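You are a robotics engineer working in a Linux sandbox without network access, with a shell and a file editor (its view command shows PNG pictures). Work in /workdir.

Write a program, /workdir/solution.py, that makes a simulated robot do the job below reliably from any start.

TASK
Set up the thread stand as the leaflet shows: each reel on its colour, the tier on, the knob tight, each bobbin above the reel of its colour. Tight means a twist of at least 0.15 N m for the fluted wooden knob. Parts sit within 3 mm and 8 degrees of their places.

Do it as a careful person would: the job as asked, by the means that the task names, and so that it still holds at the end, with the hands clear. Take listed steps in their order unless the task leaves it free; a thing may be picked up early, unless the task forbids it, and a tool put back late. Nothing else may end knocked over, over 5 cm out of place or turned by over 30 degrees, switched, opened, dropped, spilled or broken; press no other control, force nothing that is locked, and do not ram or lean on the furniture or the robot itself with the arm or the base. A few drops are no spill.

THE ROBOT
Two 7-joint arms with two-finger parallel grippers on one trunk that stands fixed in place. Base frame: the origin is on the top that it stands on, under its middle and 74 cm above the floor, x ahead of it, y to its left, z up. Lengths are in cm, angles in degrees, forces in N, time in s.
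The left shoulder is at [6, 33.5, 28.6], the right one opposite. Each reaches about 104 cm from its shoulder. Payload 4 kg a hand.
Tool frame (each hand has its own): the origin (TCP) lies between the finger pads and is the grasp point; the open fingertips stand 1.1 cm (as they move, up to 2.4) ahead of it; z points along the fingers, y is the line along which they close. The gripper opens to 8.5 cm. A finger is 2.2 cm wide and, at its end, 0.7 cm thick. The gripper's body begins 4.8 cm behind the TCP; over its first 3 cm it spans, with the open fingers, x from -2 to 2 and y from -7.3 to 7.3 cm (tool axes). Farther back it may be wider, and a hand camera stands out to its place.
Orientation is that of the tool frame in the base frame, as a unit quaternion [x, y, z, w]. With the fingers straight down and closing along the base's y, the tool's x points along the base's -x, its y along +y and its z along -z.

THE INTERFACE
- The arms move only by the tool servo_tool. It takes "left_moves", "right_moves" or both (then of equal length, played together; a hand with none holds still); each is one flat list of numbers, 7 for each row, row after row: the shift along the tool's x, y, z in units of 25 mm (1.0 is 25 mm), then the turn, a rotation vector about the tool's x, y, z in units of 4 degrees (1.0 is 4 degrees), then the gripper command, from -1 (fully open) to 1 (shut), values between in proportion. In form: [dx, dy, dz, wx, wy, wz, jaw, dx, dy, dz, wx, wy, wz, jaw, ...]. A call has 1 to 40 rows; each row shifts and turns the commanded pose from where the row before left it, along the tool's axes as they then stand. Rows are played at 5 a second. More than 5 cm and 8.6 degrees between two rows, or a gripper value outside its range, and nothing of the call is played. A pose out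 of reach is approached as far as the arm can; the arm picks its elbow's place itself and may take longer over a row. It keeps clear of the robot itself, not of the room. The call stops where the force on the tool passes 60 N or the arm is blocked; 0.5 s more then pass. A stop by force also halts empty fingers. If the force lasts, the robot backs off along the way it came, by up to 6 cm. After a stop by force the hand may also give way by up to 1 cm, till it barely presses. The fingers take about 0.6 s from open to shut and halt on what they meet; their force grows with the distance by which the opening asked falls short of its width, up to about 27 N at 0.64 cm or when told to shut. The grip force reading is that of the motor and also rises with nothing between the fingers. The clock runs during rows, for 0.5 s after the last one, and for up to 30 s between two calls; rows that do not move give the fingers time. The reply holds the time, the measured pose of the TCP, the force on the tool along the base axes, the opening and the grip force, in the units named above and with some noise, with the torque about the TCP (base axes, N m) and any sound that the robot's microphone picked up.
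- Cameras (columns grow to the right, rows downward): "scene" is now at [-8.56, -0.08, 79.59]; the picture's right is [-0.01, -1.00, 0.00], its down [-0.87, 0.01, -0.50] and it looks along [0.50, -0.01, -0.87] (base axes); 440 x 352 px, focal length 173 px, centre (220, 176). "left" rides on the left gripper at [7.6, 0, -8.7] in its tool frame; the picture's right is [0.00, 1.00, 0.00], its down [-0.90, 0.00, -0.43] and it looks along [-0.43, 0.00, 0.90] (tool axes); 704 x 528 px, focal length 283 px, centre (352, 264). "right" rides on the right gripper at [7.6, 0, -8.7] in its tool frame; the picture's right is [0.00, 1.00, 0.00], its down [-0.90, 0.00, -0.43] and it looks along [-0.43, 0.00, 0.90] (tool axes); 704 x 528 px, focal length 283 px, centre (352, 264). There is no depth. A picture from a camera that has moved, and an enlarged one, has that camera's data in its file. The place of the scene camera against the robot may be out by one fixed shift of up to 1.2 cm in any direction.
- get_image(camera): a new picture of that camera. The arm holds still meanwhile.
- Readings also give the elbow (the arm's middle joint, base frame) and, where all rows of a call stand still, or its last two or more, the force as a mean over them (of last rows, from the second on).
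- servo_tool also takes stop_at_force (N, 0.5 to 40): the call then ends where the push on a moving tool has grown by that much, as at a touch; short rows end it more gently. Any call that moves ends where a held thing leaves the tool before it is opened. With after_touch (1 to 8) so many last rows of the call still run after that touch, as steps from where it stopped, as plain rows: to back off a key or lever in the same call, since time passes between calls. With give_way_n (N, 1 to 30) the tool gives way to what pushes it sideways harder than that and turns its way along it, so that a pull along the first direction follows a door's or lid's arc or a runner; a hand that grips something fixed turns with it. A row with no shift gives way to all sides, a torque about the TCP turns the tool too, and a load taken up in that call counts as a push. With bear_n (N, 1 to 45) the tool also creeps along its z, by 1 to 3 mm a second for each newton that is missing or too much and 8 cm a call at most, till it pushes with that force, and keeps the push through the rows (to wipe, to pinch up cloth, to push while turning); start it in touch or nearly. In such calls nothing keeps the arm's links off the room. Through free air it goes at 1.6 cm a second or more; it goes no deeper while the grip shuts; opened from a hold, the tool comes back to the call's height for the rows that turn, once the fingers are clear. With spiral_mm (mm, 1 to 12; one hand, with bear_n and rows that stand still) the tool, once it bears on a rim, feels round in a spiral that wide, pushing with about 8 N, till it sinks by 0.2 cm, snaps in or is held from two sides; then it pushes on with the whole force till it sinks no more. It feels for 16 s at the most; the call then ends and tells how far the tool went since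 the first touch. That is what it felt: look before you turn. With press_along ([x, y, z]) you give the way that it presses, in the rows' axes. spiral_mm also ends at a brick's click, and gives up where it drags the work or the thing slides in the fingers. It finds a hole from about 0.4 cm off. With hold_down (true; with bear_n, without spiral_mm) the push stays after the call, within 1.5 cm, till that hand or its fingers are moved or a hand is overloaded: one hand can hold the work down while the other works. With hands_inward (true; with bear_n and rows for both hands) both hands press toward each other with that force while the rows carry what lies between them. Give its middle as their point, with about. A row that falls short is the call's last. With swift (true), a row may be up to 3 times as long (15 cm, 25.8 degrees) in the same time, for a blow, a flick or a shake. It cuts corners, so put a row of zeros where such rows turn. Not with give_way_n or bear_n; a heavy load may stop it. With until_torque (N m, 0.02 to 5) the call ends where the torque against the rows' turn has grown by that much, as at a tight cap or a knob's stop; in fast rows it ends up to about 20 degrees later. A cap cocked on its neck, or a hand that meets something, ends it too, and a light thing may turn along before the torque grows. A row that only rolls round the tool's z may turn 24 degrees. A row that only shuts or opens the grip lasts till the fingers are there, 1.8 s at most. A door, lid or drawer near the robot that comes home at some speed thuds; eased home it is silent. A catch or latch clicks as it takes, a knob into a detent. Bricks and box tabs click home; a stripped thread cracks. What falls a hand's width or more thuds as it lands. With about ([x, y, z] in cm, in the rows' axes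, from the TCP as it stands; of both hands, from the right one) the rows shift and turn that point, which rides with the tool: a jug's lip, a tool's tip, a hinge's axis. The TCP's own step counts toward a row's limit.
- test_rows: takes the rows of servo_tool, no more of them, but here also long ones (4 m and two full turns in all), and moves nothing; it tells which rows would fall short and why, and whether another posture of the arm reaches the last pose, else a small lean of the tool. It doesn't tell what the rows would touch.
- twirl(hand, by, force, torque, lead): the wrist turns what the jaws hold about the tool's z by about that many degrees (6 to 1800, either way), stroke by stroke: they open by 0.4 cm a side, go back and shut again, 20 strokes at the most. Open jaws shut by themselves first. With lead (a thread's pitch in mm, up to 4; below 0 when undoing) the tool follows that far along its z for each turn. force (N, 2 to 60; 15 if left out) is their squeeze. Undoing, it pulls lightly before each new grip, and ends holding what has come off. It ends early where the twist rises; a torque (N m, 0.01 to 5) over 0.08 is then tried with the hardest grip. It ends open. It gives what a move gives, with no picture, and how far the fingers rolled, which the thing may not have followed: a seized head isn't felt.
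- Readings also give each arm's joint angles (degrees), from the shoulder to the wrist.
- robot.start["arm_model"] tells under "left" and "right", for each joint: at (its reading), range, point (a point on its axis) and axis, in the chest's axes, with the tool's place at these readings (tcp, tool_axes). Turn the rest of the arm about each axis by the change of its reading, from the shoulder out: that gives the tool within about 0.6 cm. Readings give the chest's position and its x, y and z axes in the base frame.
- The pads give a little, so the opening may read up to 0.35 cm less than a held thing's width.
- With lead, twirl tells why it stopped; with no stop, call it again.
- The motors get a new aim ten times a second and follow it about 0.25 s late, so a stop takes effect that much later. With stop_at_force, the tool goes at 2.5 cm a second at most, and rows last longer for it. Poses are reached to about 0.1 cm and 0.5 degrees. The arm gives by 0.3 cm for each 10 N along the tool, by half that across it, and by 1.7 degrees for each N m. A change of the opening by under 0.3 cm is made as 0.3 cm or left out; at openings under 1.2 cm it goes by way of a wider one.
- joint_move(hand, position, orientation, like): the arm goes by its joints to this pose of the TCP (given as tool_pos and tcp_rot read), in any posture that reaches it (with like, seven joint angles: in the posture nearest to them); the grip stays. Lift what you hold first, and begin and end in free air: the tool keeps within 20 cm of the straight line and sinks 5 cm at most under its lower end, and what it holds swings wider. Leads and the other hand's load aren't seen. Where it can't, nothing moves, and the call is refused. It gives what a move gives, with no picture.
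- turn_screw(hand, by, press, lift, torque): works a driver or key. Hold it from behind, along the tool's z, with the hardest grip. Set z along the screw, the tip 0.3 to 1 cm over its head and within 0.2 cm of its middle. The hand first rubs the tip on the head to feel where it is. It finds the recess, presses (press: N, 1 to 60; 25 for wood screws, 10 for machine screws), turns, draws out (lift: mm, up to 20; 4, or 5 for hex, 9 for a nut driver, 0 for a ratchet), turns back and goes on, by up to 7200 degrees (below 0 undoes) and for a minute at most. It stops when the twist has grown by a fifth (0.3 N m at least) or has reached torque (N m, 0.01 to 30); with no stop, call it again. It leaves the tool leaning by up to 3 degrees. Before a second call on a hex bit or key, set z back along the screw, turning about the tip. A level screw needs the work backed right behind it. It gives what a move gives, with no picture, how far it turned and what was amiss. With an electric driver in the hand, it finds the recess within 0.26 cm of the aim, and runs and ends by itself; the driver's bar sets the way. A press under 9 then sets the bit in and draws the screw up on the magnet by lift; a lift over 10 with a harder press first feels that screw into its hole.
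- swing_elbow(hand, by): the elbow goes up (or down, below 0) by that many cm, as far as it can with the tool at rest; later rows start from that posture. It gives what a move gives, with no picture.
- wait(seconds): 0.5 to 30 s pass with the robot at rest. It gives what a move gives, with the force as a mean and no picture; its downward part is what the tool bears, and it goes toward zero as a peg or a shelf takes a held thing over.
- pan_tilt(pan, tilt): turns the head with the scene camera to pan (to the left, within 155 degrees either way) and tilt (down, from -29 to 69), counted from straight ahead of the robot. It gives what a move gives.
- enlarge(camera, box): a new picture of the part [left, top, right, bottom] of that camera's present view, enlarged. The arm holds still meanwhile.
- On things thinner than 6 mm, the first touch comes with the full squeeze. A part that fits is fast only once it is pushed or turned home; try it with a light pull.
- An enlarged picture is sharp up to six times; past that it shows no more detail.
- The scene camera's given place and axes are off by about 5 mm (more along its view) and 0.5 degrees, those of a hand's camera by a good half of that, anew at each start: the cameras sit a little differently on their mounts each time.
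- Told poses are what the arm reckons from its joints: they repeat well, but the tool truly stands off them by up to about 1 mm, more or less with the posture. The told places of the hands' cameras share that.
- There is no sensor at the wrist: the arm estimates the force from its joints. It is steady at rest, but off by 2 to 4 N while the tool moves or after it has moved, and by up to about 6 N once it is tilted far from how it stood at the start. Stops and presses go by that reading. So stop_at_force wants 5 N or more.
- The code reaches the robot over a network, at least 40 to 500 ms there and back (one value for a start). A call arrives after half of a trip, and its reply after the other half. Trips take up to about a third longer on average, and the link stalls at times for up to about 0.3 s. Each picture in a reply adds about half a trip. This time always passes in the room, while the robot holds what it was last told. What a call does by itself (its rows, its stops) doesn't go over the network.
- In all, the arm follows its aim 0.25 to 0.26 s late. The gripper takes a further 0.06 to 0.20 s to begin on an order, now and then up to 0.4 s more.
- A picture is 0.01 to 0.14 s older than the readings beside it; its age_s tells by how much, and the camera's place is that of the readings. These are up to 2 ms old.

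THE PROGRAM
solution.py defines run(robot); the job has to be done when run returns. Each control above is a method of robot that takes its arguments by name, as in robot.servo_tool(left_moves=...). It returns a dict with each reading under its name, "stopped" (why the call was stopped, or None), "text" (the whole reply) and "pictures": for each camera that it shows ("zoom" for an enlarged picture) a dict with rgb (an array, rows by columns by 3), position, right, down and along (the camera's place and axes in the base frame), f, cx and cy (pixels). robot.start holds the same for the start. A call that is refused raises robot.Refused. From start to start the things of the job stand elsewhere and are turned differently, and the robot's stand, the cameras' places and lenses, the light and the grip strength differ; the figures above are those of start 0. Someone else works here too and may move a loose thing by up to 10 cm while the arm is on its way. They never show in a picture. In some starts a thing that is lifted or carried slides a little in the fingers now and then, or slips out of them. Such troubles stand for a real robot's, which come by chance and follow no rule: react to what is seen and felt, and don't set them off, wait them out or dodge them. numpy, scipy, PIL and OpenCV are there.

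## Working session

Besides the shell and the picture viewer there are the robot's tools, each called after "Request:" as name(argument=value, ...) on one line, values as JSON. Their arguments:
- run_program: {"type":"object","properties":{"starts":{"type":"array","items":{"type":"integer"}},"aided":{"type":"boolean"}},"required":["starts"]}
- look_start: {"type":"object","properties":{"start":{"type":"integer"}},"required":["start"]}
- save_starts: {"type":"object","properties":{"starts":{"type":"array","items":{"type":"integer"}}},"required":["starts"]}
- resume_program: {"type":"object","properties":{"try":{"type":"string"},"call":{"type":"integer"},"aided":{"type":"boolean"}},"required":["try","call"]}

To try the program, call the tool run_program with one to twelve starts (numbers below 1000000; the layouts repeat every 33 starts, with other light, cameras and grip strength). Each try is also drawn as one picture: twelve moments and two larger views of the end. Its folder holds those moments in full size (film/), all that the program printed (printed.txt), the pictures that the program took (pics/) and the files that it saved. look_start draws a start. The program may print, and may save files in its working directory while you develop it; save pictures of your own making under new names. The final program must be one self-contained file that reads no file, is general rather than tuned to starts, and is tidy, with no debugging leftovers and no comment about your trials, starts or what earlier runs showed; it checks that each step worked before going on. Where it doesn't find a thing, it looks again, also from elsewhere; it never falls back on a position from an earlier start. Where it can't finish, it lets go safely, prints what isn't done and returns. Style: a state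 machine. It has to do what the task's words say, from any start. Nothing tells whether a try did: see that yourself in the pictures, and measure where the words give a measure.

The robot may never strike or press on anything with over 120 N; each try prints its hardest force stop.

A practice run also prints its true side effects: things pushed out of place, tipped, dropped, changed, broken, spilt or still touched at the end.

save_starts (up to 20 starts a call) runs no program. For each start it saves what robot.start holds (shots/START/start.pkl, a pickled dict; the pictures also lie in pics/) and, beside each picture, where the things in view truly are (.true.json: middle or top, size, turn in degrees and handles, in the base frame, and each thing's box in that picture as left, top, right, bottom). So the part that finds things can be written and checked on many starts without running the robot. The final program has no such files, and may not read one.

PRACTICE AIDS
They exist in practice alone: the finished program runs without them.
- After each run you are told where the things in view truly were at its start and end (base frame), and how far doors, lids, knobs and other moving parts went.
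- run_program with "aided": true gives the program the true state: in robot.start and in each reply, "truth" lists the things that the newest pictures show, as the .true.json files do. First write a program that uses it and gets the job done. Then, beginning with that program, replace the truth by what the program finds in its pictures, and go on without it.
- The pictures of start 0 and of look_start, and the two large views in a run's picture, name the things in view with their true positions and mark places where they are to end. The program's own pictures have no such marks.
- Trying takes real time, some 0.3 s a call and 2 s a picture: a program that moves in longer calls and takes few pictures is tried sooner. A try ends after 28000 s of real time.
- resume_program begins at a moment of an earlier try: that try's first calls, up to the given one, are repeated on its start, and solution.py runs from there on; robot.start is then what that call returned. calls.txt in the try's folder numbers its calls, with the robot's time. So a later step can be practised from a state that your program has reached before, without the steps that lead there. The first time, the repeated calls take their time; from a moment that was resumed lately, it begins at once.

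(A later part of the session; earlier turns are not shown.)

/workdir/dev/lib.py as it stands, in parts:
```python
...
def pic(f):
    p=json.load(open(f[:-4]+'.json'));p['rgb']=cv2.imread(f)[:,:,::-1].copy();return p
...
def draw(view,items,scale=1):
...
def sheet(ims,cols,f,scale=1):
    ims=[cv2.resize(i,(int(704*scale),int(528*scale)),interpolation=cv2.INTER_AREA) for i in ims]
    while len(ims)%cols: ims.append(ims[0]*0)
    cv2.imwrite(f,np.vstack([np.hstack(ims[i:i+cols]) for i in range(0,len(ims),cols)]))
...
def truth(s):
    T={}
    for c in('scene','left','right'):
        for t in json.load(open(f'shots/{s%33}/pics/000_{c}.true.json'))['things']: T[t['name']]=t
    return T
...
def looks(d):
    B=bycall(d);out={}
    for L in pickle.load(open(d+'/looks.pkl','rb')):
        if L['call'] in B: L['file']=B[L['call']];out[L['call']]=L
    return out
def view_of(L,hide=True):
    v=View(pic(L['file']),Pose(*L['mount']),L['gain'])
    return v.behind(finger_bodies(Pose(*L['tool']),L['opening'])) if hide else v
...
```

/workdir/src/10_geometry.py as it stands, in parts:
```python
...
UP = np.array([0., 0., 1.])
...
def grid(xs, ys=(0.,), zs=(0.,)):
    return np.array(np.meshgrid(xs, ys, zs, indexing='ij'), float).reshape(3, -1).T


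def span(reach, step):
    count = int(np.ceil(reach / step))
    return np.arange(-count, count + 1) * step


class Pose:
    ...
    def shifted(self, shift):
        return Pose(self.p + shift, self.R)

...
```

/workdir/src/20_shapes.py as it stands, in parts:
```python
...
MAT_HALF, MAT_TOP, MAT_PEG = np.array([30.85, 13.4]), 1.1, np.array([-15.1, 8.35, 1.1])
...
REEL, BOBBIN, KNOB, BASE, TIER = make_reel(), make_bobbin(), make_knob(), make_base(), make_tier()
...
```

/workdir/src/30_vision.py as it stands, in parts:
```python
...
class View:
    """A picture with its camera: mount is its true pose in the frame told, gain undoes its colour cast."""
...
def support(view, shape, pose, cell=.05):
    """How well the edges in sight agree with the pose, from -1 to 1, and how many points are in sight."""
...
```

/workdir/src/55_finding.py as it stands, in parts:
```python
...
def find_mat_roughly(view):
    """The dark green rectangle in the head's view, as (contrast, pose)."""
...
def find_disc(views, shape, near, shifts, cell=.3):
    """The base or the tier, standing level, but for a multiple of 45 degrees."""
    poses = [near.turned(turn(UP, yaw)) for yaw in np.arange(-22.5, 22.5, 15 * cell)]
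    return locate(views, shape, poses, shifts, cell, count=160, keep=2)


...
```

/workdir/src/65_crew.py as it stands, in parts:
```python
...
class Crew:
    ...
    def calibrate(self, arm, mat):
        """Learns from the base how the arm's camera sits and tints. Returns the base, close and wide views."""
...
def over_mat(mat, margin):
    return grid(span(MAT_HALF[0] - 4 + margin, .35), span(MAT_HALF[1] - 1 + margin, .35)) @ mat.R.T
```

```bash
cd /workdir && cat src/30_vision.py; cat dev/lib.py
```

```text
# -------------------------------------------------------------------- vision

FREE = (0, 1, 2, 3, 4, 5)
LEVEL = (0, 1, 2, 5)
RESTING = (0, 1, 5)


class View:
    """A picture with its camera: mount is its true pose in the frame told, gain undoes its colour cast."""

    def __init__(self, picture, mount=Pose(), gain=1.):
        axes = np.array([picture['right'], picture['down'], picture['along']], float).T
        self.told = Pose(picture['position'], Rotation.from_matrix(axes).as_matrix())
        self.camera, self.gain = self.told @ mount, gain
        self.rgb = np.asarray(picture['rgb'], np.float32)
        self.f = float(picture['f'])
        self.centre = np.array([picture['cx'], picture['cy']], float) - .5
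        self.size = np.array(self.rgb.shape[1::-1])
        self.blocked = np.zeros(self.rgb.shape[:2], np.uint8)
        self.tone = np.log(self.rgb + 25)
        self.cache, self.pads = {}, None

    def project(self, points):
        local = self.camera.local(points)
        return self.centre + self.f * local[..., :2] / np.maximum(local[..., 2:], .1)

    def ray(self, uv):
        xy = (np.asarray(uv, float) - self.centre) / self.f
        return np.concatenate([xy, np.ones_like(xy[..., :1])], -1) @ self.camera.R.T

    def at_height(self, uv, z):
        ray = self.ray(uv)
        return self.camera.p + ray * (z - self.camera.p[2]) / np.minimum(ray[..., 2:], -1e-3)

    def scale(self, point):
        """Pixels per cm at that point."""
        return self.f / max(self.camera.local(point)[2], 1.)

    def behind(self, bodies):
        """The same view without the parts that these convex bodies, given by their corners, cover."""
        view = copy.copy(self)
        view.blocked, view.cache = self.blocked.copy(), {}
        for corners in bodies:
            corners = corners[self.camera.local(corners)[:, 2] > 1]
            if len(corners) > 2:
                hull = cv2.convexHull(np.clip(self.project(corners), -2e4, 2e4).astype(np.int32))
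                cv2.fillConvexPoly(view.blocked, hull, 1)
        return view

    def gripping(self, tool, opening):
        """The same view, for a thing whose rim has sunk into the pads."""
        view = copy.copy(self)
        view.pads = tool, opening
        return view

    def shows(self, uv):
        inside = ((uv > 2) & (uv < self.size - 3)).all(-1)
        column, row = np.moveaxis(np.clip(np.rint(uv), 0, self.size - 1).astype(int), -1, 0)
        return inside & (self.blocked[row, column] == 0)

    def blurred(self, sigma):
        key = 'blur', round(2 * np.log2(sigma))
        if key not in self.cache:
            self.cache[key] = cv2.GaussianBlur(self.tone, (0, 0), 2 ** (key[1] / 2))
        return self.cache[key]

    def grain(self, cell):
        """Edge directions in cells of about that many pixels, as complex numbers of twice their angle."""
        key = 'grain', max(0, round(2 * np.log2(cell)))
        if key not in self.cache:
            size = np.rint(self.size / 2 ** (key[1] / 2)).astype(int)
            small = cv2.resize(self.tone, tuple(size), interpolation=cv2.INTER_AREA)
            small = cv2.GaussianBlur(small, (0, 0), .6)
            gx, gy = (cv2.Sobel(small, -1, *order, scale=1 / 8) for order in ((1, 0), (0, 1)))
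            xx, yy, xy = (gx * gx).sum(2), (gy * gy).sum(2), (gx * gy).sum(2)
            floor = .03 ** 2 + 2 * np.percentile(xx + yy, 25)
            directions = (xx - yy + 2j * xy) / (xx + yy + floor)
            directions[cv2.resize(self.blocked, tuple(size), interpolation=cv2.INTER_NEAREST) > 0] = 0
            directions[[0, -1]] = directions[:, [0, -1]] = 0
            self.cache[key] = directions.astype(np.complex64), size / self.size
        return self.cache[key]

    def edges_near(self, uv, normals, reach):
        """For each point the offset along its normal to the likeliest edge, and that edge's strength."""
        step = max(.5, reach / 5)
        offsets = np.arange(-8, 9) * step
        tangents = normals[:, ::-1] * [-1, 1]
        image, profile = self.blurred(max(.7, .8 * step)), 0
        for side in (-2, 0, 2):
            at = (uv + side * max(step, 1) * tangents)[:, None] + offsets[:, None] * normals[:, None]
            at = at.astype(np.float32)
            profile = profile + cv2.remap(image, at[..., 0], at[..., 1], cv2.INTER_LINEAR,
                                          borderMode=cv2.BORDER_REPLICATE) / 3
        slope = np.linalg.norm(profile[:, 2:] - profile[:, :-2], axis=2) * max(1., .8 / step)
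        before, middle, after = slope[:, :-2], slope[:, 1:-1], slope[:, 2:]
        strength = middle ** 2 / (middle ** 2 + .07 ** 2) * ((middle >= before) & (middle > after))
        best = (strength * np.sqrt(middle) * np.exp(-(offsets[2:-2] / reach) ** 2)).argmax(1)
        a, b, c, strength = (x[np.arange(len(uv)), best] for x in (before, middle, after, strength))
        return offsets[2:-2][best] + step * np.clip((a - c) / (2 * (a - 2 * b + c) - 1e-9), -.5, .5), strength

    def colours(self, points):
        uv = self.project(points)
        column, row = np.rint(uv[self.shows(uv)]).astype(int).T
        return (np.exp(self.blurred(1.)[row, column]) - 25) * self.gain


def trace(view, shape, pose):
    """The shape's visible edge points, their pixels and the edges' normals in the picture."""
    points, tangents = shape.edges(pose.local(view.camera.p))
    points = pose.apply(points)
    if view.pads is not None:
        tool, opening = view.pads
        _, y, z = tool.local(points).T
        shown = (abs(y) < opening / 2 - .1) | (z > tip_length(opening))
        points, tangents = points[shown], tangents[shown]
    uv = view.project(points)
    along = unit(view.project(points + .01 * tangents @ pose.R.T) - uv)
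    return points, uv, along[:, ::-1] * [1, -1]


def match(view, shape, pose, shifts, cell, count=90):
    """For each shift of the pose, how well the picture's edges follow the shape's, from -1 to 1."""
    points, _, normals = trace(view, shape, pose)
    if not len(points):
        return np.zeros(len(shifts))
    picked = np.unique(np.linspace(0, len(points) - 1, count).astype(int))
    directions, shrink = view.grain(cell * view.scale(pose.p))
    wanted = ((normals[picked, 0] - 1j * normals[picked, 1]) ** 2).astype(np.complex64)
    local = view.camera.local(points[picked]).astype(np.float32)
    moved = (shifts @ view.camera.R).astype(np.float32)
    depth = np.maximum(local[:, 2] + moved[:, 2:], .1)
    column, row = (np.clip((local[:, k] + moved[:, k:k + 1]) / depth * np.float32(view.f * shrink[k])
                           + np.float32((view.centre[k] + .5) * shrink[k]),
                           0, directions.shape[1 - k] - 1).astype(np.int32) for k in (0, 1))
    return (directions[row, column] @ wanted).real / len(picked)


def search(views, shape, poses, shifts, cell, count=90):
    """The best shift of each of the poses, as (score, pose), the best first."""
    found = []
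    for pose in poses:
        scores = sum(match(view, shape, pose, shifts, cell, count) for view in views) / len(views)
        found.append((float(scores.max()), pose.shifted(shifts[scores.argmax()])))
    return sorted(found, key=lambda entry: -entry[0])


def sightings(view, shape, pose, reach):
    """Edge points of the shape, with the normals and offsets of the planes in which they are seen."""
    points, uv, normals = trace(view, shape, pose)
    shown = view.shows(uv)
    points, uv, normals = points[shown], uv[shown], normals[shown]
    if not len(points):
        return points, points, np.zeros(0), np.zeros(0)
    reach = max(reach * view.scale(pose.p), 1.5)
    offsets, strength = view.edges_near(uv, normals, reach)
    planes = np.column_stack([normals, -((uv - view.centre) * normals).sum(1) / view.f]) @ view.camera.R.T
    return points, planes, offsets * view.camera.local(points)[:, 2] / view.f, strength


def robust_step(slopes, offsets, strength, reach, stiffness, expected=0.):
    """The step that best explains the offsets, with little heed to stray ones, drawn to the expected step."""
    step = np.zeros(slopes.shape[1])
    for _ in range(4):
        weighted = slopes.T * strength / (1 + ((offsets - slopes @ step) / max(reach / 3, .012)) ** 2)
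        step = np.linalg.solve(weighted @ slopes + np.diag(stiffness), weighted @ offsets + stiffness * expected)
    return step


def stepped(pose, step):
    return Pose(pose.p + step[:3], Rotation.from_rotvec(step[3:]).as_matrix() @ pose.R)


def refine(views, shape, pose, free=FREE, reaches=(.25, .15, .1, .06, .04, .03)):
    """Moves the pose, in its free directions, till the shape's edges lie on those in the pictures."""
    basis = np.eye(6)[:, list(free)]
    for reach in reaches:
        points, planes, offsets, strength = map(np.concatenate, zip(
            *(sightings(view, shape, pose, reach) for view in views)))
        if strength.sum() < 6:
            break
        slopes = np.hstack([planes, np.cross(points - pose.p, planes)]) @ basis
        stiffness = 8 * reach ** 2 * np.array([1, 1, 1, 2, 2, 2]) @ basis
        pose = stepped(pose, basis @ robust_step(slopes, offsets, strength, reach, stiffness))
    return pose


def calibrate(views, base):
    """How a hand's camera sits on its mount, from several of its views of the base at rest."""
    mount, basis = Pose(), np.eye(6)[:, RESTING]
    for reach in .6, .4, .3, .2, .12, .08, .05, .04, .03, .03:
        rows = []
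        for view in views:
            camera = view.camera = view.told @ mount
            points, planes, offsets, strength = sightings(view, BASE, base, reach)
            rows.append((np.hstack([np.hstack([planes, np.cross(points - base.p, planes)]) @ basis,
                                    -planes @ view.told.R, -np.cross(points - camera.p, planes) @ view.told.R]),
                         offsets, strength))
        expected = -np.concatenate([np.zeros(3), mount.p, Rotation.from_matrix(mount.R).as_rotvec()])
        step = robust_step(*map(np.concatenate, zip(*rows)), reach, np.repeat([.1, .5, 1500], 3), expected)
        base, mount = stepped(base, basis @ step[:3]), stepped(mount, step[3:])
    for view in views:
        view.camera = view.told @ mount
    return mount, base


def support(view, shape, pose, cell=.05):
    """How well the edges in sight agree with the pose, from -1 to 1, and how many points are in sight."""
    _, uv, normals = trace(view, shape, pose)
    shown = view.shows(uv)
    if shown.sum() < np.clip(.3 * len(uv), 8, 40):
        return 0., 0
    directions, shrink = view.grain(cell * view.scale(pose.p))
    column, row = ((uv[shown] + .5) * shrink).astype(int).T
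    wanted = (normals[shown, 0] - 1j * normals[shown, 1]) ** 2
    return float((directions[row, column] * wanted).real.mean()), int(shown.sum())
"""dev helper: executes the src modules in this namespace"""
import glob,json,os,time,sys,pickle
for _f in sorted(glob.glob('/workdir/src/*.py')): exec(compile(open(_f).read(),_f,'exec'))
np.set_printoptions(precision=3,suppress=True,linewidth=200)
def pic(f):
    p=json.load(open(f[:-4]+'.json'));p['rgb']=cv2.imread(f)[:,:,::-1].copy();return p
def calpose(c): 
    return Pose(c[:3],Rotation.from_rotvec(c[3:6]).as_matrix())
def draw(view,items,scale=1):
    im=np.ascontiguousarray(np.clip(view.rgb,0,255).astype(np.uint8)[:,:,::-1])
    if scale!=1: im=cv2.resize(im,None,fx=scale,fy=scale,interpolation=cv2.INTER_CUBIC)
    for it in items:
        shape,pose=it[:2]
        _,uv,_=trace(view,shape,pose)
        for u,v in (uv+.5)*scale-.5:
            if abs(u)<5e3 and abs(v)<5e3: cv2.circle(im,(int(u*16),int(v*16)),14,(255,255,0),-1,cv2.LINE_AA,4)
        if len(it)>2:
            u,v=view.project(pose.p)*scale
            if abs(u)<5e3 and abs(v)<5e3: cv2.putText(im,it[2],(int(u)-25,int(v)-22),0,.45,(0,255,255),1,cv2.LINE_AA)
    return im
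def sheet(ims,cols,f,scale=1):
    ims=[cv2.resize(i,(int(704*scale),int(528*scale)),interpolation=cv2.INTER_AREA) for i in ims]
    while len(ims)%cols: ims.append(ims[0]*0)
    cv2.imwrite(f,np.vstack([np.hstack(ims[i:i+cols]) for i in range(0,len(ims),cols)]))
def fitdims(make,par,free,sets,reaches=(.2,.12,.08,.05,.03,.02,.02),dof=FREE,calw=1.):
    """sets: list of [views,pose,cal]; shape parameters, poses and camera mounts are fitted together"""
    par=dict(par)
    for reach in reaches:
        shape=make(**par);obs=[]
        for views,pose,cal in sets:
            o=[]
            for v in views:
                v.camera=v.told@calpose(cal)
                sh=copy.copy(shape);eye=pose.local(v.camera.p)
                sh.visible=lambda p,e:np.ones(len(p),bool)
                P,uv,n=trace(v,sh,pose);vis=shape.visible(pose.local(P),eye)&v.shows(uv)
                off,st=v.edges_near(uv,n,max(1.5,reach*v.scale(pose.p)))
                o.append((eye,uv+off[:,None]*n,n,np.sqrt(st)*vis/v.scale(pose.p)))
            obs.append(o)
        def un(x):
            q=dict(par);q.update(zip(free,x));r=x[len(free):].reshape(-1,12);out=[]
            for (views,pose,cal),y in zip(sets,r):
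                m=np.zeros(6);m[list(dof)]=1;d=y[:6]*m
                out.append([views,Pose(pose.p+d[:3],Rotation.from_rotvec(d[3:]).as_matrix()@pose.R),cal+y[6:]])
            return q,out,r
        def res(x):
            q,S,r=un(x);sh=make(**q);sh.visible=lambda p,e:np.ones(len(p),bool);out=[r[:,:6].ravel()*.01]
            for (views,pose,cal),o in zip(S,obs):
                out.append(cal/np.array([.2,.2,.4,.004,.004,.004])*.01*calw)
                for v,(eye,e,n,w) in zip(views,o):
                    v.camera=v.told@calpose(cal);P=sh.edges(eye)[0]
                    out.append(((v.project(pose.apply(P))-e)*n).sum(1)*w if len(P)==len(e) else w*0)
            return np.concatenate(out)
        r=least_squares(res,np.r_[[par[k] for k in free],np.zeros(12*len(sets))],loss='cauchy',f_scale=max(reach/4,.008),x_scale='jac',max_nfev=12)
        par,S,_=un(r.x);sets[:]=S
    for views,pose,cal in sets:
        for v in views: v.camera=v.told@calpose(cal)
        print('pose',pose.p,pose.axis,'cal',cal)
    print({k:round(float(par[k]),3) for k in free});return par
def load_survey(d):
    D=pickle.load(open(d+'/survey.pkl','rb'));V=[]
    for t in D['tiles']:
        v=View.__new__(View);v.__dict__.update(t);v.pads=None;v.camera=Pose(*t['camera']);v.rgb=v.rgb.astype(np.float32);v.tone=np.log(v.rgb+25);V.append(v)
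    sc=Scene();P={k:Pose(*p) for k,p in D['poses'].items()}
    sc.mat,sc.leaflet,sc.base,sc.tier.pose=P['mat'],P['leaflet'],P['base'],P['tier'];sc.floor=0
    return sc,V
def truth(s):
    T={}
    for c in('scene','left','right'):
        for t in json.load(open(f'shots/{s%33}/pics/000_{c}.true.json'))['things']: T[t['name']]=t
    return T
class _R: pass
def fake():
    r=_R();r.start=pickle.load(open('/workdir/shots/0/start.pkl','rb'));return r
def surveyed(d):
    sc,V=load_survey(d)
    if sc.mat.local(sc.leaflet.p)[1]<0: sc.mat=sc.mat.turned(turn(UP,180))
    crew=Crew(fake(),sc);crew.take_stand(V[8:],sc.base)
    for a in crew.arms: a.told=PARKING[a.side];a.parked=True
    note(sc,[e for v in V[:8] for e in spot_parts(sc,v,v.at_height(v.size/2,1.),20)])
    return sc,crew,V
def restored(d,call):
    S=[s for s in pickle.load(open(d+'/saves.pkl','rb')) if s['call']<=call][-1];P=lambda t: None if t is None else Pose(*t)
    sc=Scene();crew=Crew(fake(),sc)
    sc.mat, sc.leaflet, sc.base, sc.patches, sc.floor = P(S['mat']), P(S['leaflet']), P(S['base']), S['patches'], 0.
    for p, (pose, fitted) in zip(sc.parts, S['parts']): p.pose, p.fitted = P(pose), fitted
    for a, e in zip(crew.arms, S['arms']): a.mount, a.gain, a.jaw, a.parked, a.told = P(e['mount']), e['gain'], e['jaw'], e['parked'], P(e['told'])
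    return sc,crew
def named(sc,n): return next(p for p in sc.parts if p.name==n)
def why(sc,crew,p,n=8):
    pl=Planner(sc,crew.arms,p);rows=[]
    for arm in crew.arms:
        sp=pl.emptied[arm]
        for _,R in pl.attitudes(arm):
            H=[h[1] for h in pl.holds(R)];st=sp.strain(H[0])
            if st>1.25: continue
            w=pl.handling.width+.6;tool=max(H,key=lambda t:sp.clearance(t,w))
            hs=hand_spheres(round(w,1));hs=np.column_stack([tool.apply(hs[:,:3]),hs[:,3]]);wr,el,_=posture(arm.side,tool)
            hv=Grip(arm,tool,w).hover
            rows.append((max(st-1,0)*10-min(sp.clearance(tool,w),0),arm.side[0],frame_angles(R).round()[:2],'strain %.2f hand %.2f arm %.2f hover %.2f %.2f stances %d'%(st,sp.obstacles.clearance(hs),sp.obstacles.to_leaflet(arm_points(arm.side,wr,el)).min()-5.5,sp.clearance(hv,w),sp.strain(hv),len(stances(p.shape,tool.inverse()@p.pose)))))
    print(p.name,p.pose.p,p.pose.axis)
    for r in sorted(rows,key=lambda r:r[0])[:n]: print('  ',*r[1:])
def bycall(d):
    fs=sorted(glob.glob(d+'/pics/*.png'),key=lambda f:int(os.path.basename(f).split('_')[0]))
    pc=[int(c[0]) for c in map(str.split,open(d+'/calls.txt')) if c[-1] in('enlarge','get_image')]
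    return dict(zip(pc[::-1],fs[::-1]))
def looks(d):
    B=bycall(d);out={}
    for L in pickle.load(open(d+'/looks.pkl','rb')):
        if L['call'] in B: L['file']=B[L['call']];out[L['call']]=L
    return out
def view_of(L,hide=True):
    v=View(pic(L['file']),Pose(*L['mount']),L['gain'])
    return v.behind(finger_bodies(Pose(*L['tool']),L['opening'])) if hide else v
def states(d):
    return [(int(l.split()[0][1:]),l.split()[1],' '.join(l.split()[2:])) for l in open(d+'/log.txt') if l.startswith('#')]
def sweep_views(d):
    S=states(d);i=[s[1] for s in S].index('SWEEP');L=looks(d)
    return [view_of(L[c]) for c in sorted(L) if S[i][0]<c<=S[i+1][0]]
```

```bash
cd /workdir && cat > /tmp/c21.py <<'E'
exec(open('dev/lib.py').read())
d='runs/021_start21'
L=looks(d)
print([(c,L[c].get('side'),os.path.basename(L[c]['file'])) for c in sorted(L)[:14]])
T=truth(21)
print([k for k in T][:30])
E
python /tmp/c21.py; head -c 1500 runs/021_start21/printed.txt; cat dev/log.py | head -150
```

```text
[(10, 'left', '013_left.png'), (13, 'left', '017_zoom.png'), (16, 'left', '020_zoom.png'), (17, 'left', '021_left.png'), (20, 'left', '025_zoom.png'), (21, 'left', '026_left.png'), (25, 'right', '032_right.png'), (27, 'right', '034_zoom.png'), (30, 'right', '038_zoom.png'), (31, 'right', '039_right.png'), (36, 'right', '045_zoom.png'), (37, 'right', '046_right.png'), (47, 'left', '058_left.png'), (50, 'left', '061_zoom.png')]
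['thread stand base', 'bobbin tier', 'red cotton reel', 'red wound bobbin', 'orange cotton reel', 'orange wound bobbin', 'yellow cotton reel', 'yellow wound bobbin', 'green cotton reel', 'green wound bobbin', 'blue cotton reel', 'blue wound bobbin', 'purple cotton reel', 'purple wound bobbin', 'pink cotton reel', 'pink wound bobbin']
SURVEY: the right camera does not show the base clearly
SURVEY: the right camera does not show the base clearly
SURVEY: the right camera does not show the base clearly
SURVEY: the right camera does not show the base clearly
SURVEY: the right camera does not show the base clearly
SURVEY: the right camera does not show the base clearly
SURVEY: the right camera does not show the base clearly
SURVEY: the right camera does not show the base clearly
SURVEY: the right camera does not show the base clearly
SURVEY: the right camera does not show the base clearly
SURVEY: the right camera does not show the base clearly
SURVEY: the right camera does not show the base clearly
SURVEY: the right camera does not show the base clearly
Not done: fit the green reel, fit the yellow reel, fit the orange reel, fit the red reel, fit the black reel, fit the pink reel, fit the purple reel, fit the blue reel, fit the tier, fit the knob, fit the green bobbin, fit the yellow bobbin, fit the orange bobbin, fit the red bobbin, fit the black bobbin, fit the pink bobbin, fit the purple bobbin, fit the blue bobbin, tighten the knob
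fitted 0 tight False calls 491 setbacks 13
# ---- development overlay
import re, pickle as _pk, time as _time, os as _os
np.set_printoptions(precision=2, suppress=True, linewidth=200)
_LOG = []
def _say(*a):
    _LOG.append(' '.join(str(x) for x in a)); open('log.txt', 'a').write(_LOG[-1] + '\n')
def _pp(p):
    return 'None' if p is None else '%s lean %.0f az %.0f' % (p.p, p.lean, bearing(p.axis))
def _wrap(cls, name, after):
    old = getattr(cls, name)
    def new(self, *a, **k):
        r = old(self, *a, **k); after(self, r, *a, **k); return r
    setattr(cls, name, new)
def _wrapf(name, after):
    old = globals()[name]
    def new(*a, **k):
        r = old(*a, **k); after(r, *a, **k); return r
    globals()[name] = new
_CALLS = [0]
class _Proxy:
    def __init__(self, r): self.__dict__['r'] = r
    def __getattr__(self, n):
        v = getattr(self.r, n)
        if n in ('start', 'Refused'): return v
        def f(**k):
            out = v(**k); _CALLS[0] += 1
            if n not in ('get_image', 'enlarge'):
                t = ' / '.join(l for l in out['text'].split('\n') if l and not re.match(r'(time_s|left_|right_|chest|head pan|(left|right) joints allow)', l))
                if t.strip() or out['stopped']: _say('   #%d %s: %s' % (_CALLS[0], n, (str(out['stopped'] or '') + ' ' + t)[:300]), '| F', max((out['left_force'], out['right_force']), key=np.linalg.norm))
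            return out
        return f
def _state(name):
    old = getattr(Job, name)
    def new(self):
        if name == 'next': _save(self)
        t = _time.process_time(); c = _CALLS[0]
        if name != 'next': _say('#%d %s %s' % (c, name.upper(), self.part.name if self.part else ''))
        try:
            return old(self)
        except Exception as e:
            _say('   !! %s: %s' % (type(e).__name__, e)); raise
        finally:
            if _time.process_time() - t > 6: _say('   cpu %.1f' % (_time.process_time() - t))
    setattr(Job, name, new)
for _s in State:
    if _s is not State.DONE: _state(_s.name.lower())
def _ser(p): return None if p is None else (p.p, p.R)
def _save(job):
    sc = job.scene
    d = dict(call=_CALLS[0], mat=_ser(sc.mat), leaflet=_ser(sc.leaflet), base=_ser(sc.base), patches=sc.patches, tight=job.tight,
             parts=[(_ser(p.pose), p.fitted) for p in sc.parts],
             arms=[dict(mount=_ser(a.mount), gain=a.gain, jaw=a.jaw, parked=a.parked, told=_ser(a.told), camera=_ser(a.camera),
                        lens=(a.lens.f, a.lens.centre)) for a in job.crew.arms])
    _SAVES.append(d); _pk.dump(_SAVES, open('saves.pkl', 'wb'))
_SAVES = []
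_wrap(Job, 'sweep', lambda j, r: _say('   found', '; '.join('%s %s' % (p.name, _pp(p.pose)) for p in j.scene.parts if p.pose is None or 3 < p.pose.lean)))
_wrap(Planner, 'grip', lambda p, r, *a, **k: _say('   grip %.2f' % r[0], r[1] and '%s %s %s open %.2f part %s' % (
    r[1].arm.side, frame_angles(r[1].tool.R).round(), r[1].tool.local(p.part.pose.p), r[1].opening, _pp(p.part.pose))))
_wrap(Planner, 'staging', lambda p, r, *a, **k: _say('   staging %.2f' % r[0], r[1] and (r[1].p, frame_angles(r[1].R).round())))
_wrap(Crew, 'see_load', lambda c, r, arm: _say('   held %.2f' % r, arm.held.p, arm.held.axis, 'w', arm.opening))
_wrap(Job, 'insert', lambda j, r: _say('   insert', r, 'off', j.arm.tool.p - j.goal.p, frame_angles(j.goal.R).round(1)))
_wrapf('locate', lambda r, views, shape, *a, **k: shape.name in ('stand', 'tier', 'leaflet') and _say('   %s %.2f' % (shape.name, r[0]), r[1].p, '%.1f' % r[1].yaw))
_wrap(Crew, 'knob_rise', lambda c, r, v: _say('   rise', r))
_wrap(Arm, 'roll', lambda a, r, *x, **k: _say('   roll', r, '%.1f' % a.tool.yaw, a.reading('torque')))
def _posture(a, r, *x):
    q = a.joints
    if a.swivel() > 20 or q[1] < 9 or abs(q[0] + a.azimuth(a.tool.p)) > 60 or max(abs(q[2::2])) > 140:
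        _say('   posture', a.side, q.round(), 'swivel %.0f' % a.swivel(), a.tool.p.round(), frame_angles(a.tool.R).round())
_wrap(Arm, 'follow', _posture)
_wrap(Arm, 'unfold', lambda a, r: _say('   unfold', a.side, a.reading('joint angles').round()))
_LOOKS = []
def _look(a, view, *x):
    _LOOKS.append(dict(call=_CALLS[0], side=a.side, tool=_ser(a.tool), opening=a.opening, mount=_ser(a.mount), gain=a.gain, load=a.load and a.load.name, held=_ser(a.held)))
    _pk.dump(_LOOKS, open('looks.pkl', 'wb'))
_wrap(Arm, 'look', _look)
_ojudge = judge
_wrap(Job, 'grasp', lambda j, r: _say('   width', j.arm.opening))
_overify = Job.verify
def _verify(self):
    global judge
    def j(view, shape, pose):
        r = _ojudge(view, shape, pose); _say('   seated %.2f' % support(view, shape, pose)[0], r and r.colour, pose.p - self.scene.pose_of(self.part).p); return r
    judge = j
    try: return _overify(self)
    finally: judge = _ojudge
Job.verify = _verify
RESUME = None
def run(robot):
    job = Job.__new__(Job)
    robot = _Proxy(robot)
    if RESUME is None:
        job.__init__(robot); job.work()
    else:
        d = RESUME; P = lambda t: None if t is None else Pose(*t)
        _CALLS[0] = d['call']
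        start = dict(robot.servo_tool(left_moves=[0] * 6 + [d['arms'][0]['jaw']], right_moves=[0] * 6 + [d['arms'][1]['jaw']]))
        start['pictures'] = {s: robot.get_image(camera=s)['pictures'][s] for s in ('left', 'right')}
        robot.__dict__['start'] = start
        job.__init__(robot); sc = job.scene
        sc.mat, sc.leaflet, sc.base, sc.patches, sc.floor, job.tight = P(d['mat']), P(d['leaflet']), P(d['base']), d['patches'], 0., d['tight']
        for p, (pose, fitted) in zip(sc.parts, d['parts']): p.pose, p.fitted = P(pose), fitted
        for a, e in zip(job.crew.arms, d['arms']): a.mount, a.gain, a.jaw, a.parked, a.told = P(e['mount']), e['gain'], e['jaw'], e['parked'], P(e['told'])
        job.arm = job.crew.working = min(job.crew.arms, key=lambda a: a.parked)
        job.survey = lambda: State.NEXT
        job.work()
    print('fitted', sum(p.fitted for p in job.scene.parts), 'tight', job.tight, 'calls', _CALLS[0], 'setbacks', sum(job.setbacks.values()))
```

```bash
cd /workdir && cat src/55_finding.py
```

```text
# ------------------------------------------------------------ finding things


def find_mat_roughly(view):
    """The dark green rectangle in the head's view, as (contrast, pose)."""
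    xs, ys = np.arange(-20., 130), np.arange(-100., 100)
    uv = view.project(grid(xs, ys, [MAT_TOP])).reshape(len(xs), len(ys), 2).astype(np.float32)
    tone = np.log(cv2.remap(view.rgb, uv[..., 0], uv[..., 1], cv2.INTER_LINEAR, borderValue=(110, 100, 90)) + 4)
    matlike = 3 * np.clip(tone[..., 1] - tone[..., 0], -.1, .3) - np.maximum(tone.mean(2), 3.8)
    offsets, found = grid(span(40, 1), span(40, 1)), []
    for yaw in range(0, 180, 2):
        outside = (abs(offsets @ turn(UP, yaw))[:, :2] - MAT_HALF).max(1).reshape(81, 81)
        inner, outer = np.clip(.5 - outside, 0, 1) * (outside > -4), np.clip(.5 + outside, 0, 1) * (outside < 4)
        contrast = cv2.filter2D(matlike, -1, (inner / inner.sum() - outer / outer.sum()).astype(np.float32))
        i, j = np.unravel_index(contrast.argmax(), contrast.shape)
        found.append((float(contrast[i, j]), Pose((xs[i], ys[j], 0), turn(UP, yaw))))
    return max(found, key=first)


def locate(views, shape, poses, shifts, cell, free=RESTING, count=90, keep=1):
    """The pose that suits the pictures best, starting from these, as (support, pose)."""
    found = []
    reaches = [reach for reach in (.9, .6, .4, .25, .15, .1, .06, .04, .03) if reach < 2 * cell][:6]
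    for _, pose in search(views, shape, poses, shifts, cell, count)[:keep]:
        pose = refine(views, shape, pose, free, reaches)
        scores, counts = np.array([support(view, shape, pose) for view in views]).T
        found.append((float(scores @ counts / max(counts.sum(), 1)), pose))
    return max(found, key=first)


def find_mat(views, rough):
    poses = [rough.turned(turn(UP, yaw)) for yaw in span(4, .7)]
    return locate(views, MAT, poses, grid(span(4, .3), span(4, .3)), .3, count=150)


def find_leaflet(views, mat):
    """It stands beside one of the mat's long sides and faces it."""
    poses = [mat @ Pose(R=turn(UP, side)) @ Pose((0, MAT_HALF[1] + 9.5, 0), turn(UP, yaw))
             for side in (0, 180) for yaw in span(27, 1.5)]
    shifts = grid(span(16, .5), span(7, .35)) @ mat.R.T
    return locate(views, LEAFLET, poses, shifts, .25, count=120, keep=3)


def find_disc(views, shape, near, shifts, cell=.3):
    """The base or the tier, standing level, but for a multiple of 45 degrees."""
    poses = [near.turned(turn(UP, yaw)) for yaw in np.arange(-22.5, 22.5, 15 * cell)]
    return locate(views, shape, poses, shifts, cell, count=160, keep=2)


WOOD = np.array([160., 130., 96.])
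HUES = {'red': 2, 'orange': 25, 'yellow': 50, 'green': 130, 'blue': 221, 'purple': 267, 'pink': 337}


def colour_gain(views, base):
    """The gain that gives the base's wood its true colour in these views of one camera."""
    return WOOD / np.median(np.vstack([view.colours(base.apply(circle(3.2, BASE_TOP, 24))) for view in views]), axis=0)


def colour_of(shape, samples):
    """The colour that a part of this shape has by these samples ('' for the knob), or None if it can be none."""
    if len(samples) < 5:
        return None
    chroma = samples[:, 0] - samples[:, 1:].mean(1) + .866j * (samples[:, 1] - samples[:, 2])
    vivid = abs(chroma) >= np.percentile(abs(chroma), 55)
    hue, strength = np.angle(chroma[vivid].mean(), deg=True), abs(chroma[vivid].mean())
    saturation, shade = strength / samples[vivid].max(1).mean(), np.percentile(samples.mean(1), 40)
    if shape is KNOB:
        return '' if abs(hue - 22) < 9 and .2 < saturation < .62 and strength < 75 and shade < 115 else None
    if np.median(abs(chroma)) < 11:
        greenish = np.median(samples[:, 1] - samples[:, ::2].mean(1))
        return 'black' if shade < 70 and greenish < 2 else None
    name = min(HUES, key=lambda name: abs(wrap(hue - HUES[name])))
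    needed = (.5, 55) if name in ('orange', 'yellow') else (.22, 26)
    return name if abs(wrap(hue - HUES[name])) < 14 and saturation > needed[0] and strength > needed[1] else None


def read_patches(views, stand, base):
    """The colour round each peg, or None where it doesn't show."""
    names = []
    for peg in PEGS:
        ring = peg + circle(1.55, BASE_TOP + .05, 24)
        samples = [view.colours(base.apply(ring[stand.visible(ring, base.local(view.camera.p))])) for view in views]
        names.append(colour_of(REEL, np.vstack(samples)))
    return names


@dataclass
class Sighting:
    shape: Shape
    colour: str
    pose: Pose
    score: float
    weight: float


def resting_axes(shape):
    """The directions in which a part's axis may point while it rests or leans on something."""
    leans = {REEL: ((90, 180, 12), (70, 360, 20)), BOBBIN: ((90, 180, 15), (45, 360, 24)),
             KNOB: ((90, 360, 15), (180, 360, 360))}[shape]
    return [UP] + [towards(azimuth, lean) for lean, period, step in leans for azimuth in range(0, period, step)]


def seeds(view, centre, reach):
    """Pixels near centre where a patch of a part's size stands out from what lies round it."""
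    offsets = span(reach + 4, .2)
    points = (centre * [1, 1, 0] + grid(offsets, offsets, [2.])).reshape(len(offsets), -1, 3)
    uv = view.project(points).astype(np.float32)
    tone = cv2.remap(view.blurred(max(.7, .08 * view.scale(centre))), uv[..., 0], uv[..., 1], cv2.INTER_LINEAR,
                     borderMode=cv2.BORDER_REFLECT)
    levels = np.clip(100 * (tone - 3.2), 0, 255).astype(np.uint8)
    difference = (levels.astype(np.float32) - cv2.medianBlur(levels, 41)) / 100
    contrast = np.linalg.norm(difference - .6 * difference.mean(2, keepdims=True), axis=2) * view.shows(uv)
    contrast = cv2.morphologyEx(contrast, cv2.MORPH_OPEN, np.ones((3, 3)))
    contrast = cv2.GaussianBlur(contrast, (0, 0), 2.2)
    peaks = (contrast >= cv2.dilate(contrast, np.ones((9, 9)))) & (contrast > .07)
    peaks &= np.hypot(offsets[:, None], offsets) < reach
    return uv[peaks][np.argsort(-contrast[peaks])][:60].astype(float)


def rest(scene, view, shape, pose):
    """The pose laid onto what bears the part, where the picture leaves that open."""
    distance = np.linalg.norm(view.camera.p - pose.p)
    axis = pose.axis if shape is KNOB or pose.axis[2] > 0 else -pose.axis
    lean = between(axis, UP)
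    stable = min((0, 90, 180), key=lambda angle: abs(angle - lean))
    if abs(lean - stable) < 2 + distance / 8:
        axis = towards(bearing(axis), stable)
    options = []
    for rank, level in enumerate(scene.levels(pose.p, shape.top + shape.radius)):
        laid = Pose(view.at_height(view.project(pose.p), level + shape.drop(axis)), swing(UP, axis))
        doubt = .01 * distance * (rank > 0) + 3 * max(scene.depth_in_mat(laid.apply(shape.body)) - .2, 0)
        options.append((abs(laid.p[2] - pose.p[2]) + doubt, laid))
    _, laid = min(options, key=first)
    if abs(laid.p[2] - pose.p[2]) > .2 + .025 * distance and scene.depth_in_mat(pose.apply(shape.body)) < .4:
        return Pose(pose.p, laid.R)
    return refine([view], shape, laid, RESTING, (.08, .04))


def judge(view, shape, pose):
    """The sighting of a part at that pose, or None if edges or colour speak against it."""
    score, count = support(view, shape, pose)
    skin = shape.skin[(unit(pose.local(view.camera.p) - shape.skin) * shape.normals).sum(1) > .45]
    colour = colour_of(shape, view.colours(pose.apply(skin)))
    if score > .48 and colour is not None:
        likelihood = 1. if abs(wrap(pose.lean, 90)) < 1 else .8
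        return Sighting(shape, colour, pose, score, (score - .35) * count * shape.spacing * likelihood)
    return None


def sight(scene, view, shape, pose):
    return judge(view, shape, rest(scene, view, shape, refine([view], shape, pose, FREE, (.2, .12, .08, .05, .04))))


def identify(scene, view, uv, shapes, levels=(None,)):
    """The part that shows best near that pixel, or None."""
    found = []
    for shape, level in itertools.product(shapes, levels):
        if level is None:
            level = scene.levels(view.at_height(uv, 2.))[0]
        poses = [Pose(view.at_height(uv, level + shape.drop(axis)), swing(UP, axis)) for axis in resting_axes(shape)]
        reach = shape.top + .6
        matches = search([view], shape, poses, grid(span(reach, .12), span(reach, .12)), .11, 60)
        found += [sight(scene, view, shape, pose) for rank, (score, pose) in enumerate(matches)
                  if score > max(.3, matches[0][0] - .15) and (rank < 3 or pose.lean < 1)]
    return max(filter(None, found), key=lambda entry: entry.weight, default=None)


def distinct(found):
    """Of sightings that take up the same place, the best; the best come first."""
    kept = []
    for entry in sorted(found, key=lambda entry: -entry.weight):
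        if all(np.linalg.norm((entry.pose.p - other.pose.p)[:2]) > .7 * (entry.shape.radius + other.shape.radius)
               for other in kept):
            kept.append(entry)
    return kept


def spot_parts(scene, view, centre, reach):
    """The small parts that the view shows on the mat and the table within reach of centre."""
    covers = bodies(BASE, scene.base)
    covers.append(scene.leaflet.apply([on_sheet(x, up) for x in (-SHEET_HALF, SHEET_HALF) for up in (0, 29)]))
    for part in scene.parts:
        if part.fitted or (part is scene.tier and part.pose is not None):
            covers += bodies(part.shape, scene.pose_of(part))
    clear = view.behind(covers)
    found, left = [], clear
    for uv in seeds(clear, centre, reach):
        entry = identify(scene, view, uv, (REEL, BOBBIN, KNOB)) if left.shows(uv) else None
        if entry is not None and clear.shows(view.project(entry.pose.p)):
            found.append(entry)
            left = left.behind(bodies(entry.shape, entry.pose, 0.))
    return found


def spot_on_stand(scene, view, part):
    """A part that has fallen onto the stand."""
    tops = [BASE_TOP, BASE_TOP + 2 * REEL.top] + [SHOULDER + TIER_DISC] * scene.tier.fitted
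    clear = view.behind([body for other in scene.parts if other.fitted and other.colour == part.colour
                         for body in bodies(other.shape, scene.pose_of(other))])
    found = [identify(scene, view, uv, (part.shape,), scene.base.p[2] + np.array(tops))
             for uv in seeds(clear, scene.base.p, 12)]
    return [entry for entry in found if entry is not None and entry.colour == part.colour and entry.score > .58
            and clear.shows(view.project(entry.pose.p))]


def cone(*rings):
    """Turns that tip an upright axis over by each ring's lean, to so many sides."""
    return [np.eye(3)] + [swing(UP, towards(azimuth, lean)) for lean, count in rings
                          for azimuth in np.arange(count) * 360 / count]


def spot_tier(view, centre, reach):
    """The tier, which may lean on something: first by its rim, then by its hole and its pins."""
    rims = [Pose(view.at_height(view.project(centre), level + TIER.drop(R[:, 2])), R)
            for level in (0, MAT_TOP, 2.5, 4, 5.5, 7, 8.6, 10.5) for R in cone((10, 6), (22, 8), (38, 10))]
    rims = [refine([view], RIM, rim, FREE, (.4, .25, .15, .1))
            for _, rim in search([view], RIM, rims, grid(span(reach, .3), span(reach, .3)), .3, 48)[:24]]
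    found, tried = [], []
    for rim in sorted(rims, key=lambda rim: -support(view, RIM, rim)[0])[:8]:
        if all(np.linalg.norm(rim.p - other.p) > 1 or between(rim.axis, other.axis) > 10 for other in tried):
            tried.append(rim)
            poses = [Pose(rim.p, R @ rim.R @ turn(UP, yaw)) for R in cone((6, 6)) for yaw in range(0, 90, 5)]
            _, pose = locate([view], TIER, poses, grid(span(.3, .1), span(.3, .1)), .15, FREE, 200, 4)
            score = (support(view, RIM, pose)[0] + support(view, HOLE, pose)[0]) / 2
            found.append(Sighting(TIER, '', pose, score, 100 * score))
    return [entry for entry in found if entry.score > .62]


def note(scene, found):
    """Takes sightings into the scene. Only a clear one moves a part far. Returns the parts that were seen."""
    seen = []
    for entry in distinct(found):
        part = next(part for part in scene.parts if (part.shape, part.colour) == (entry.shape, entry.colour))
        if part.fitted or part in seen:
            continue
        near = part.pose is not None and np.linalg.norm(part.pose.p - entry.pose.p) < 2.5
        doubted = any(np.linalg.norm(place - entry.pose.p) < 1.5 for place in part.decoys)
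        if near or entry.score > .78 or (part.pose is None and not doubted):
            part.pose = entry.pose
            part.fitted = part.shape is not KNOB and scene.on_seat(part, entry.pose)
            seen.append(part)
    return seen


def polish(view, shape, pose, tool):
    """The pose of a held part, from one that may be off by a few mm, as (support, pose)."""
    ray = unit(pose.p - view.camera.p)
    poses = [pose.turned(turn(tool.R[:, 1], angle)).shifted(depth * ray)
             for angle in span(4, 2) for depth in span(.6, .15)]
    shifts = grid(span(.45, .035), span(.14, .035)) @ [unit(np.cross(ray, tool.R[:, 1])), tool.R[:, 1], ray]
    poses = [refine([view], shape, pose, FREE, (.06, .04, .03, .02, .02))
             for _, pose in search([view], shape, poses, shifts, .04, 200)[:6]]
    return max(((support(view, shape, pose, .03)[0], pose) for pose in poses), key=first)


def find_held(view, shape, expected, tool):
    """A part between the fingers, where it may have slid and turned, as (support, pose)."""
    best = polish(view, shape, expected, tool)
    if best[0] < .8:
        poses = [expected.turned(turn(tool.R[:, 1], angle)) for angle in span(30 if shape is TIER else 90, 6)]
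        if shape is BOBBIN or abs(expected.axis @ tool.R[:, 1]) > .35:
            poses += [Pose(expected.p, tool.R @ swing(UP, turn([0, 1, 0], angle) @ towards(90, skew)))
                      for skew in (-70, -50, -30, 30, 50, 70, 90) for angle in range(0, 360, 20)]
        shifts = grid(span(1.8, .1), [0], span(2.4, .15)) @ tool.R.T
        other = polish(view, shape, locate([view], shape, poses, shifts, .12, FREE, keep=5)[1], tool)
        best = other if other[0] > best[0] + .04 + .04 * other[1].gap(expected)[0] else best
    if shape is TIER:
        turns = [best[1] @ Pose(R=turn(UP, yaw)) for yaw in (0, 45)]
        return best[0], max(turns, key=lambda pose: support(view, HOLE, pose, .08)[0])
    return best
```

```bash
cd /workdir && cat > /tmp/c21.py <<'E'
exec(open('dev/lib.py').read())
d='runs/021_start21'
L=looks(d)
T=truth(21);print(T['thread stand base'])
ims=[]
for cs in ((13,16,20),(27,30,36)):
    V=[view_of(L[c]) for c in cs]
    t=T['thread stand base']
    p=np.array(t.get('middle',t.get('top')),float);p[2]=MAT_TOP
    s,b=find_disc(V,BASE,Pose(p),grid(span(2,.3),span(2,.3)))
    m,b=calibrate(V,b)
    print(s,b.p,b.yaw,m.p,Rotation.from_matrix(m.R).as_rotvec(degrees=True),[support(v,BASE,b) for v in V])
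    ims+=[draw(v,[(BASE,b)]) for v in V]
sheet(ims,3,'v/a.png',.75)
E
python /tmp/c21.py
```

```text
{'name': 'thread stand base', 'centre': [44.2, 9.0, 6.8], 'size': [16.6, 16.6, 11.3], 'yaw': 90.0, 'tilt': 0, 'foot_top_z': [1.1, 12.4], 'box': [487, 154, 603, 259]}Traceback (most recent call last):
  File "/tmp/c21.py", line 9, in <module>
    p=np.array(t.get('middle',t.get('top')),float);p[2]=MAT_TOP
                                                   ~^^^
IndexError: too many indices for array: array is 0-dimensional, but 1 were indexed
```

View /workdir/v/a.png

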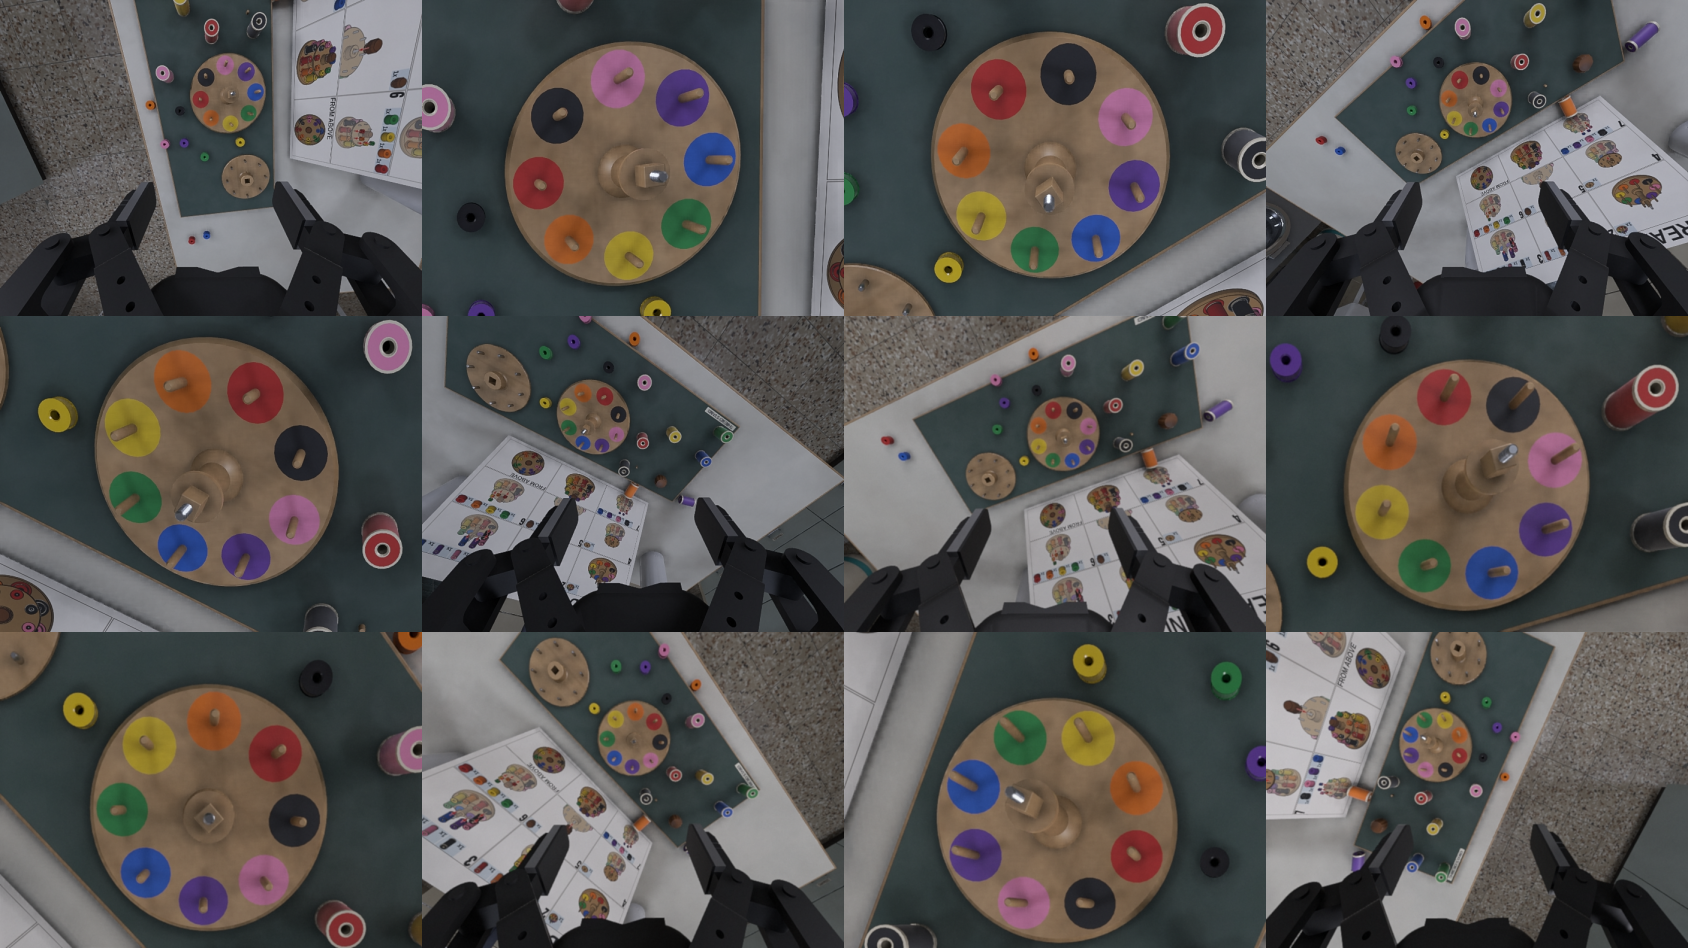

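```bash
cd /workdir && sed -i "s/t.get('middle',t.get('top'))/t['centre']/" /tmp/c21.py && python /tmp/c21.py
```

```text
{'name': 'thread stand base', 'centre': [44.2, 9.0, 6.8], 'size': [16.6, 16.6, 11.3], 'yaw': 90.0, 'tilt': 0, 'foot_top_z': [1.1, 12.4], 'box': [487, 154, 603, 259]}
0.443717063475573 [44.203  8.822  1.1  ] 0.14800471030034879 [-0.128  0.174  0.046] [-0.182 -0.091  0.097] [(0.9440187248622061, 463), (0.9397809167607976, 463), (0.9045723625425889, 461)]
0.37106939499348324 [44.24   9.049  1.1  ] 0.4166681997134904 [ 0.345 -0.442  0.128] [0.255 0.263 0.087] [(0.9126342090483198, 462), (0.9177779905401464, 463), (0.9103547275842743, 462)]
```

```bash
cd /workdir && cat > /tmp/c21.py <<'E'
exec(open('dev/lib.py').read())
d='runs/021_start21'
L=looks(d)
f=sorted(glob.glob(d+'/pics/*scene.png'))[-1]
_,mat=find_mat_roughly(View(pic(f)));print(mat.p,mat.yaw)
ims=[]
for w,cs in ((10,(13,16,20)),(25,(27,30,36))):
    W=[view_of(L[w])]
    s,b=find_disc(W,BASE,mat.shifted(MAT_TOP*UP),over_mat(mat,0));print('wide',s,b.p,b.yaw)
    ims.append(draw(W[0],[(BASE,b)]))
    V=[view_of(L[c]) for c in cs]
    m,b=calibrate(V,b)
    print(b.p,b.yaw,m.p,Rotation.from_matrix(m.R).as_rotvec(degrees=True),[support(v,BASE,b) for v in V])
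    ims+=[draw(v,[(BASE,b)]) for v in V]
sheet(ims,4,'v/a.png',.6)
E
python /tmp/c21.py
```

```text
[48. 10.  0.] 89.99999999990999
wide 0.8879390950710184 [43.992  8.527  1.1  ] 90.2648302842659
[44.203  8.822  1.1  ] 90.14685708336135 [-0.126  0.176  0.046] [-0.179 -0.094  0.096] [(0.9403414374625306, 463), (0.9365028578541429, 463), (0.9073070805551209, 462)]
wide 0.8593135930010745 [43.971  9.612  1.1  ] 90.34540926522651
[44.004  9.701  1.1  ] 90.49982383806558 [-0.018 -0.122  0.021] [ 0.082 -0.016 -0.014] [(0.9119567323219213, 462), (0.13039534914675205, 455), (0.056467488598276404, 462)]
```

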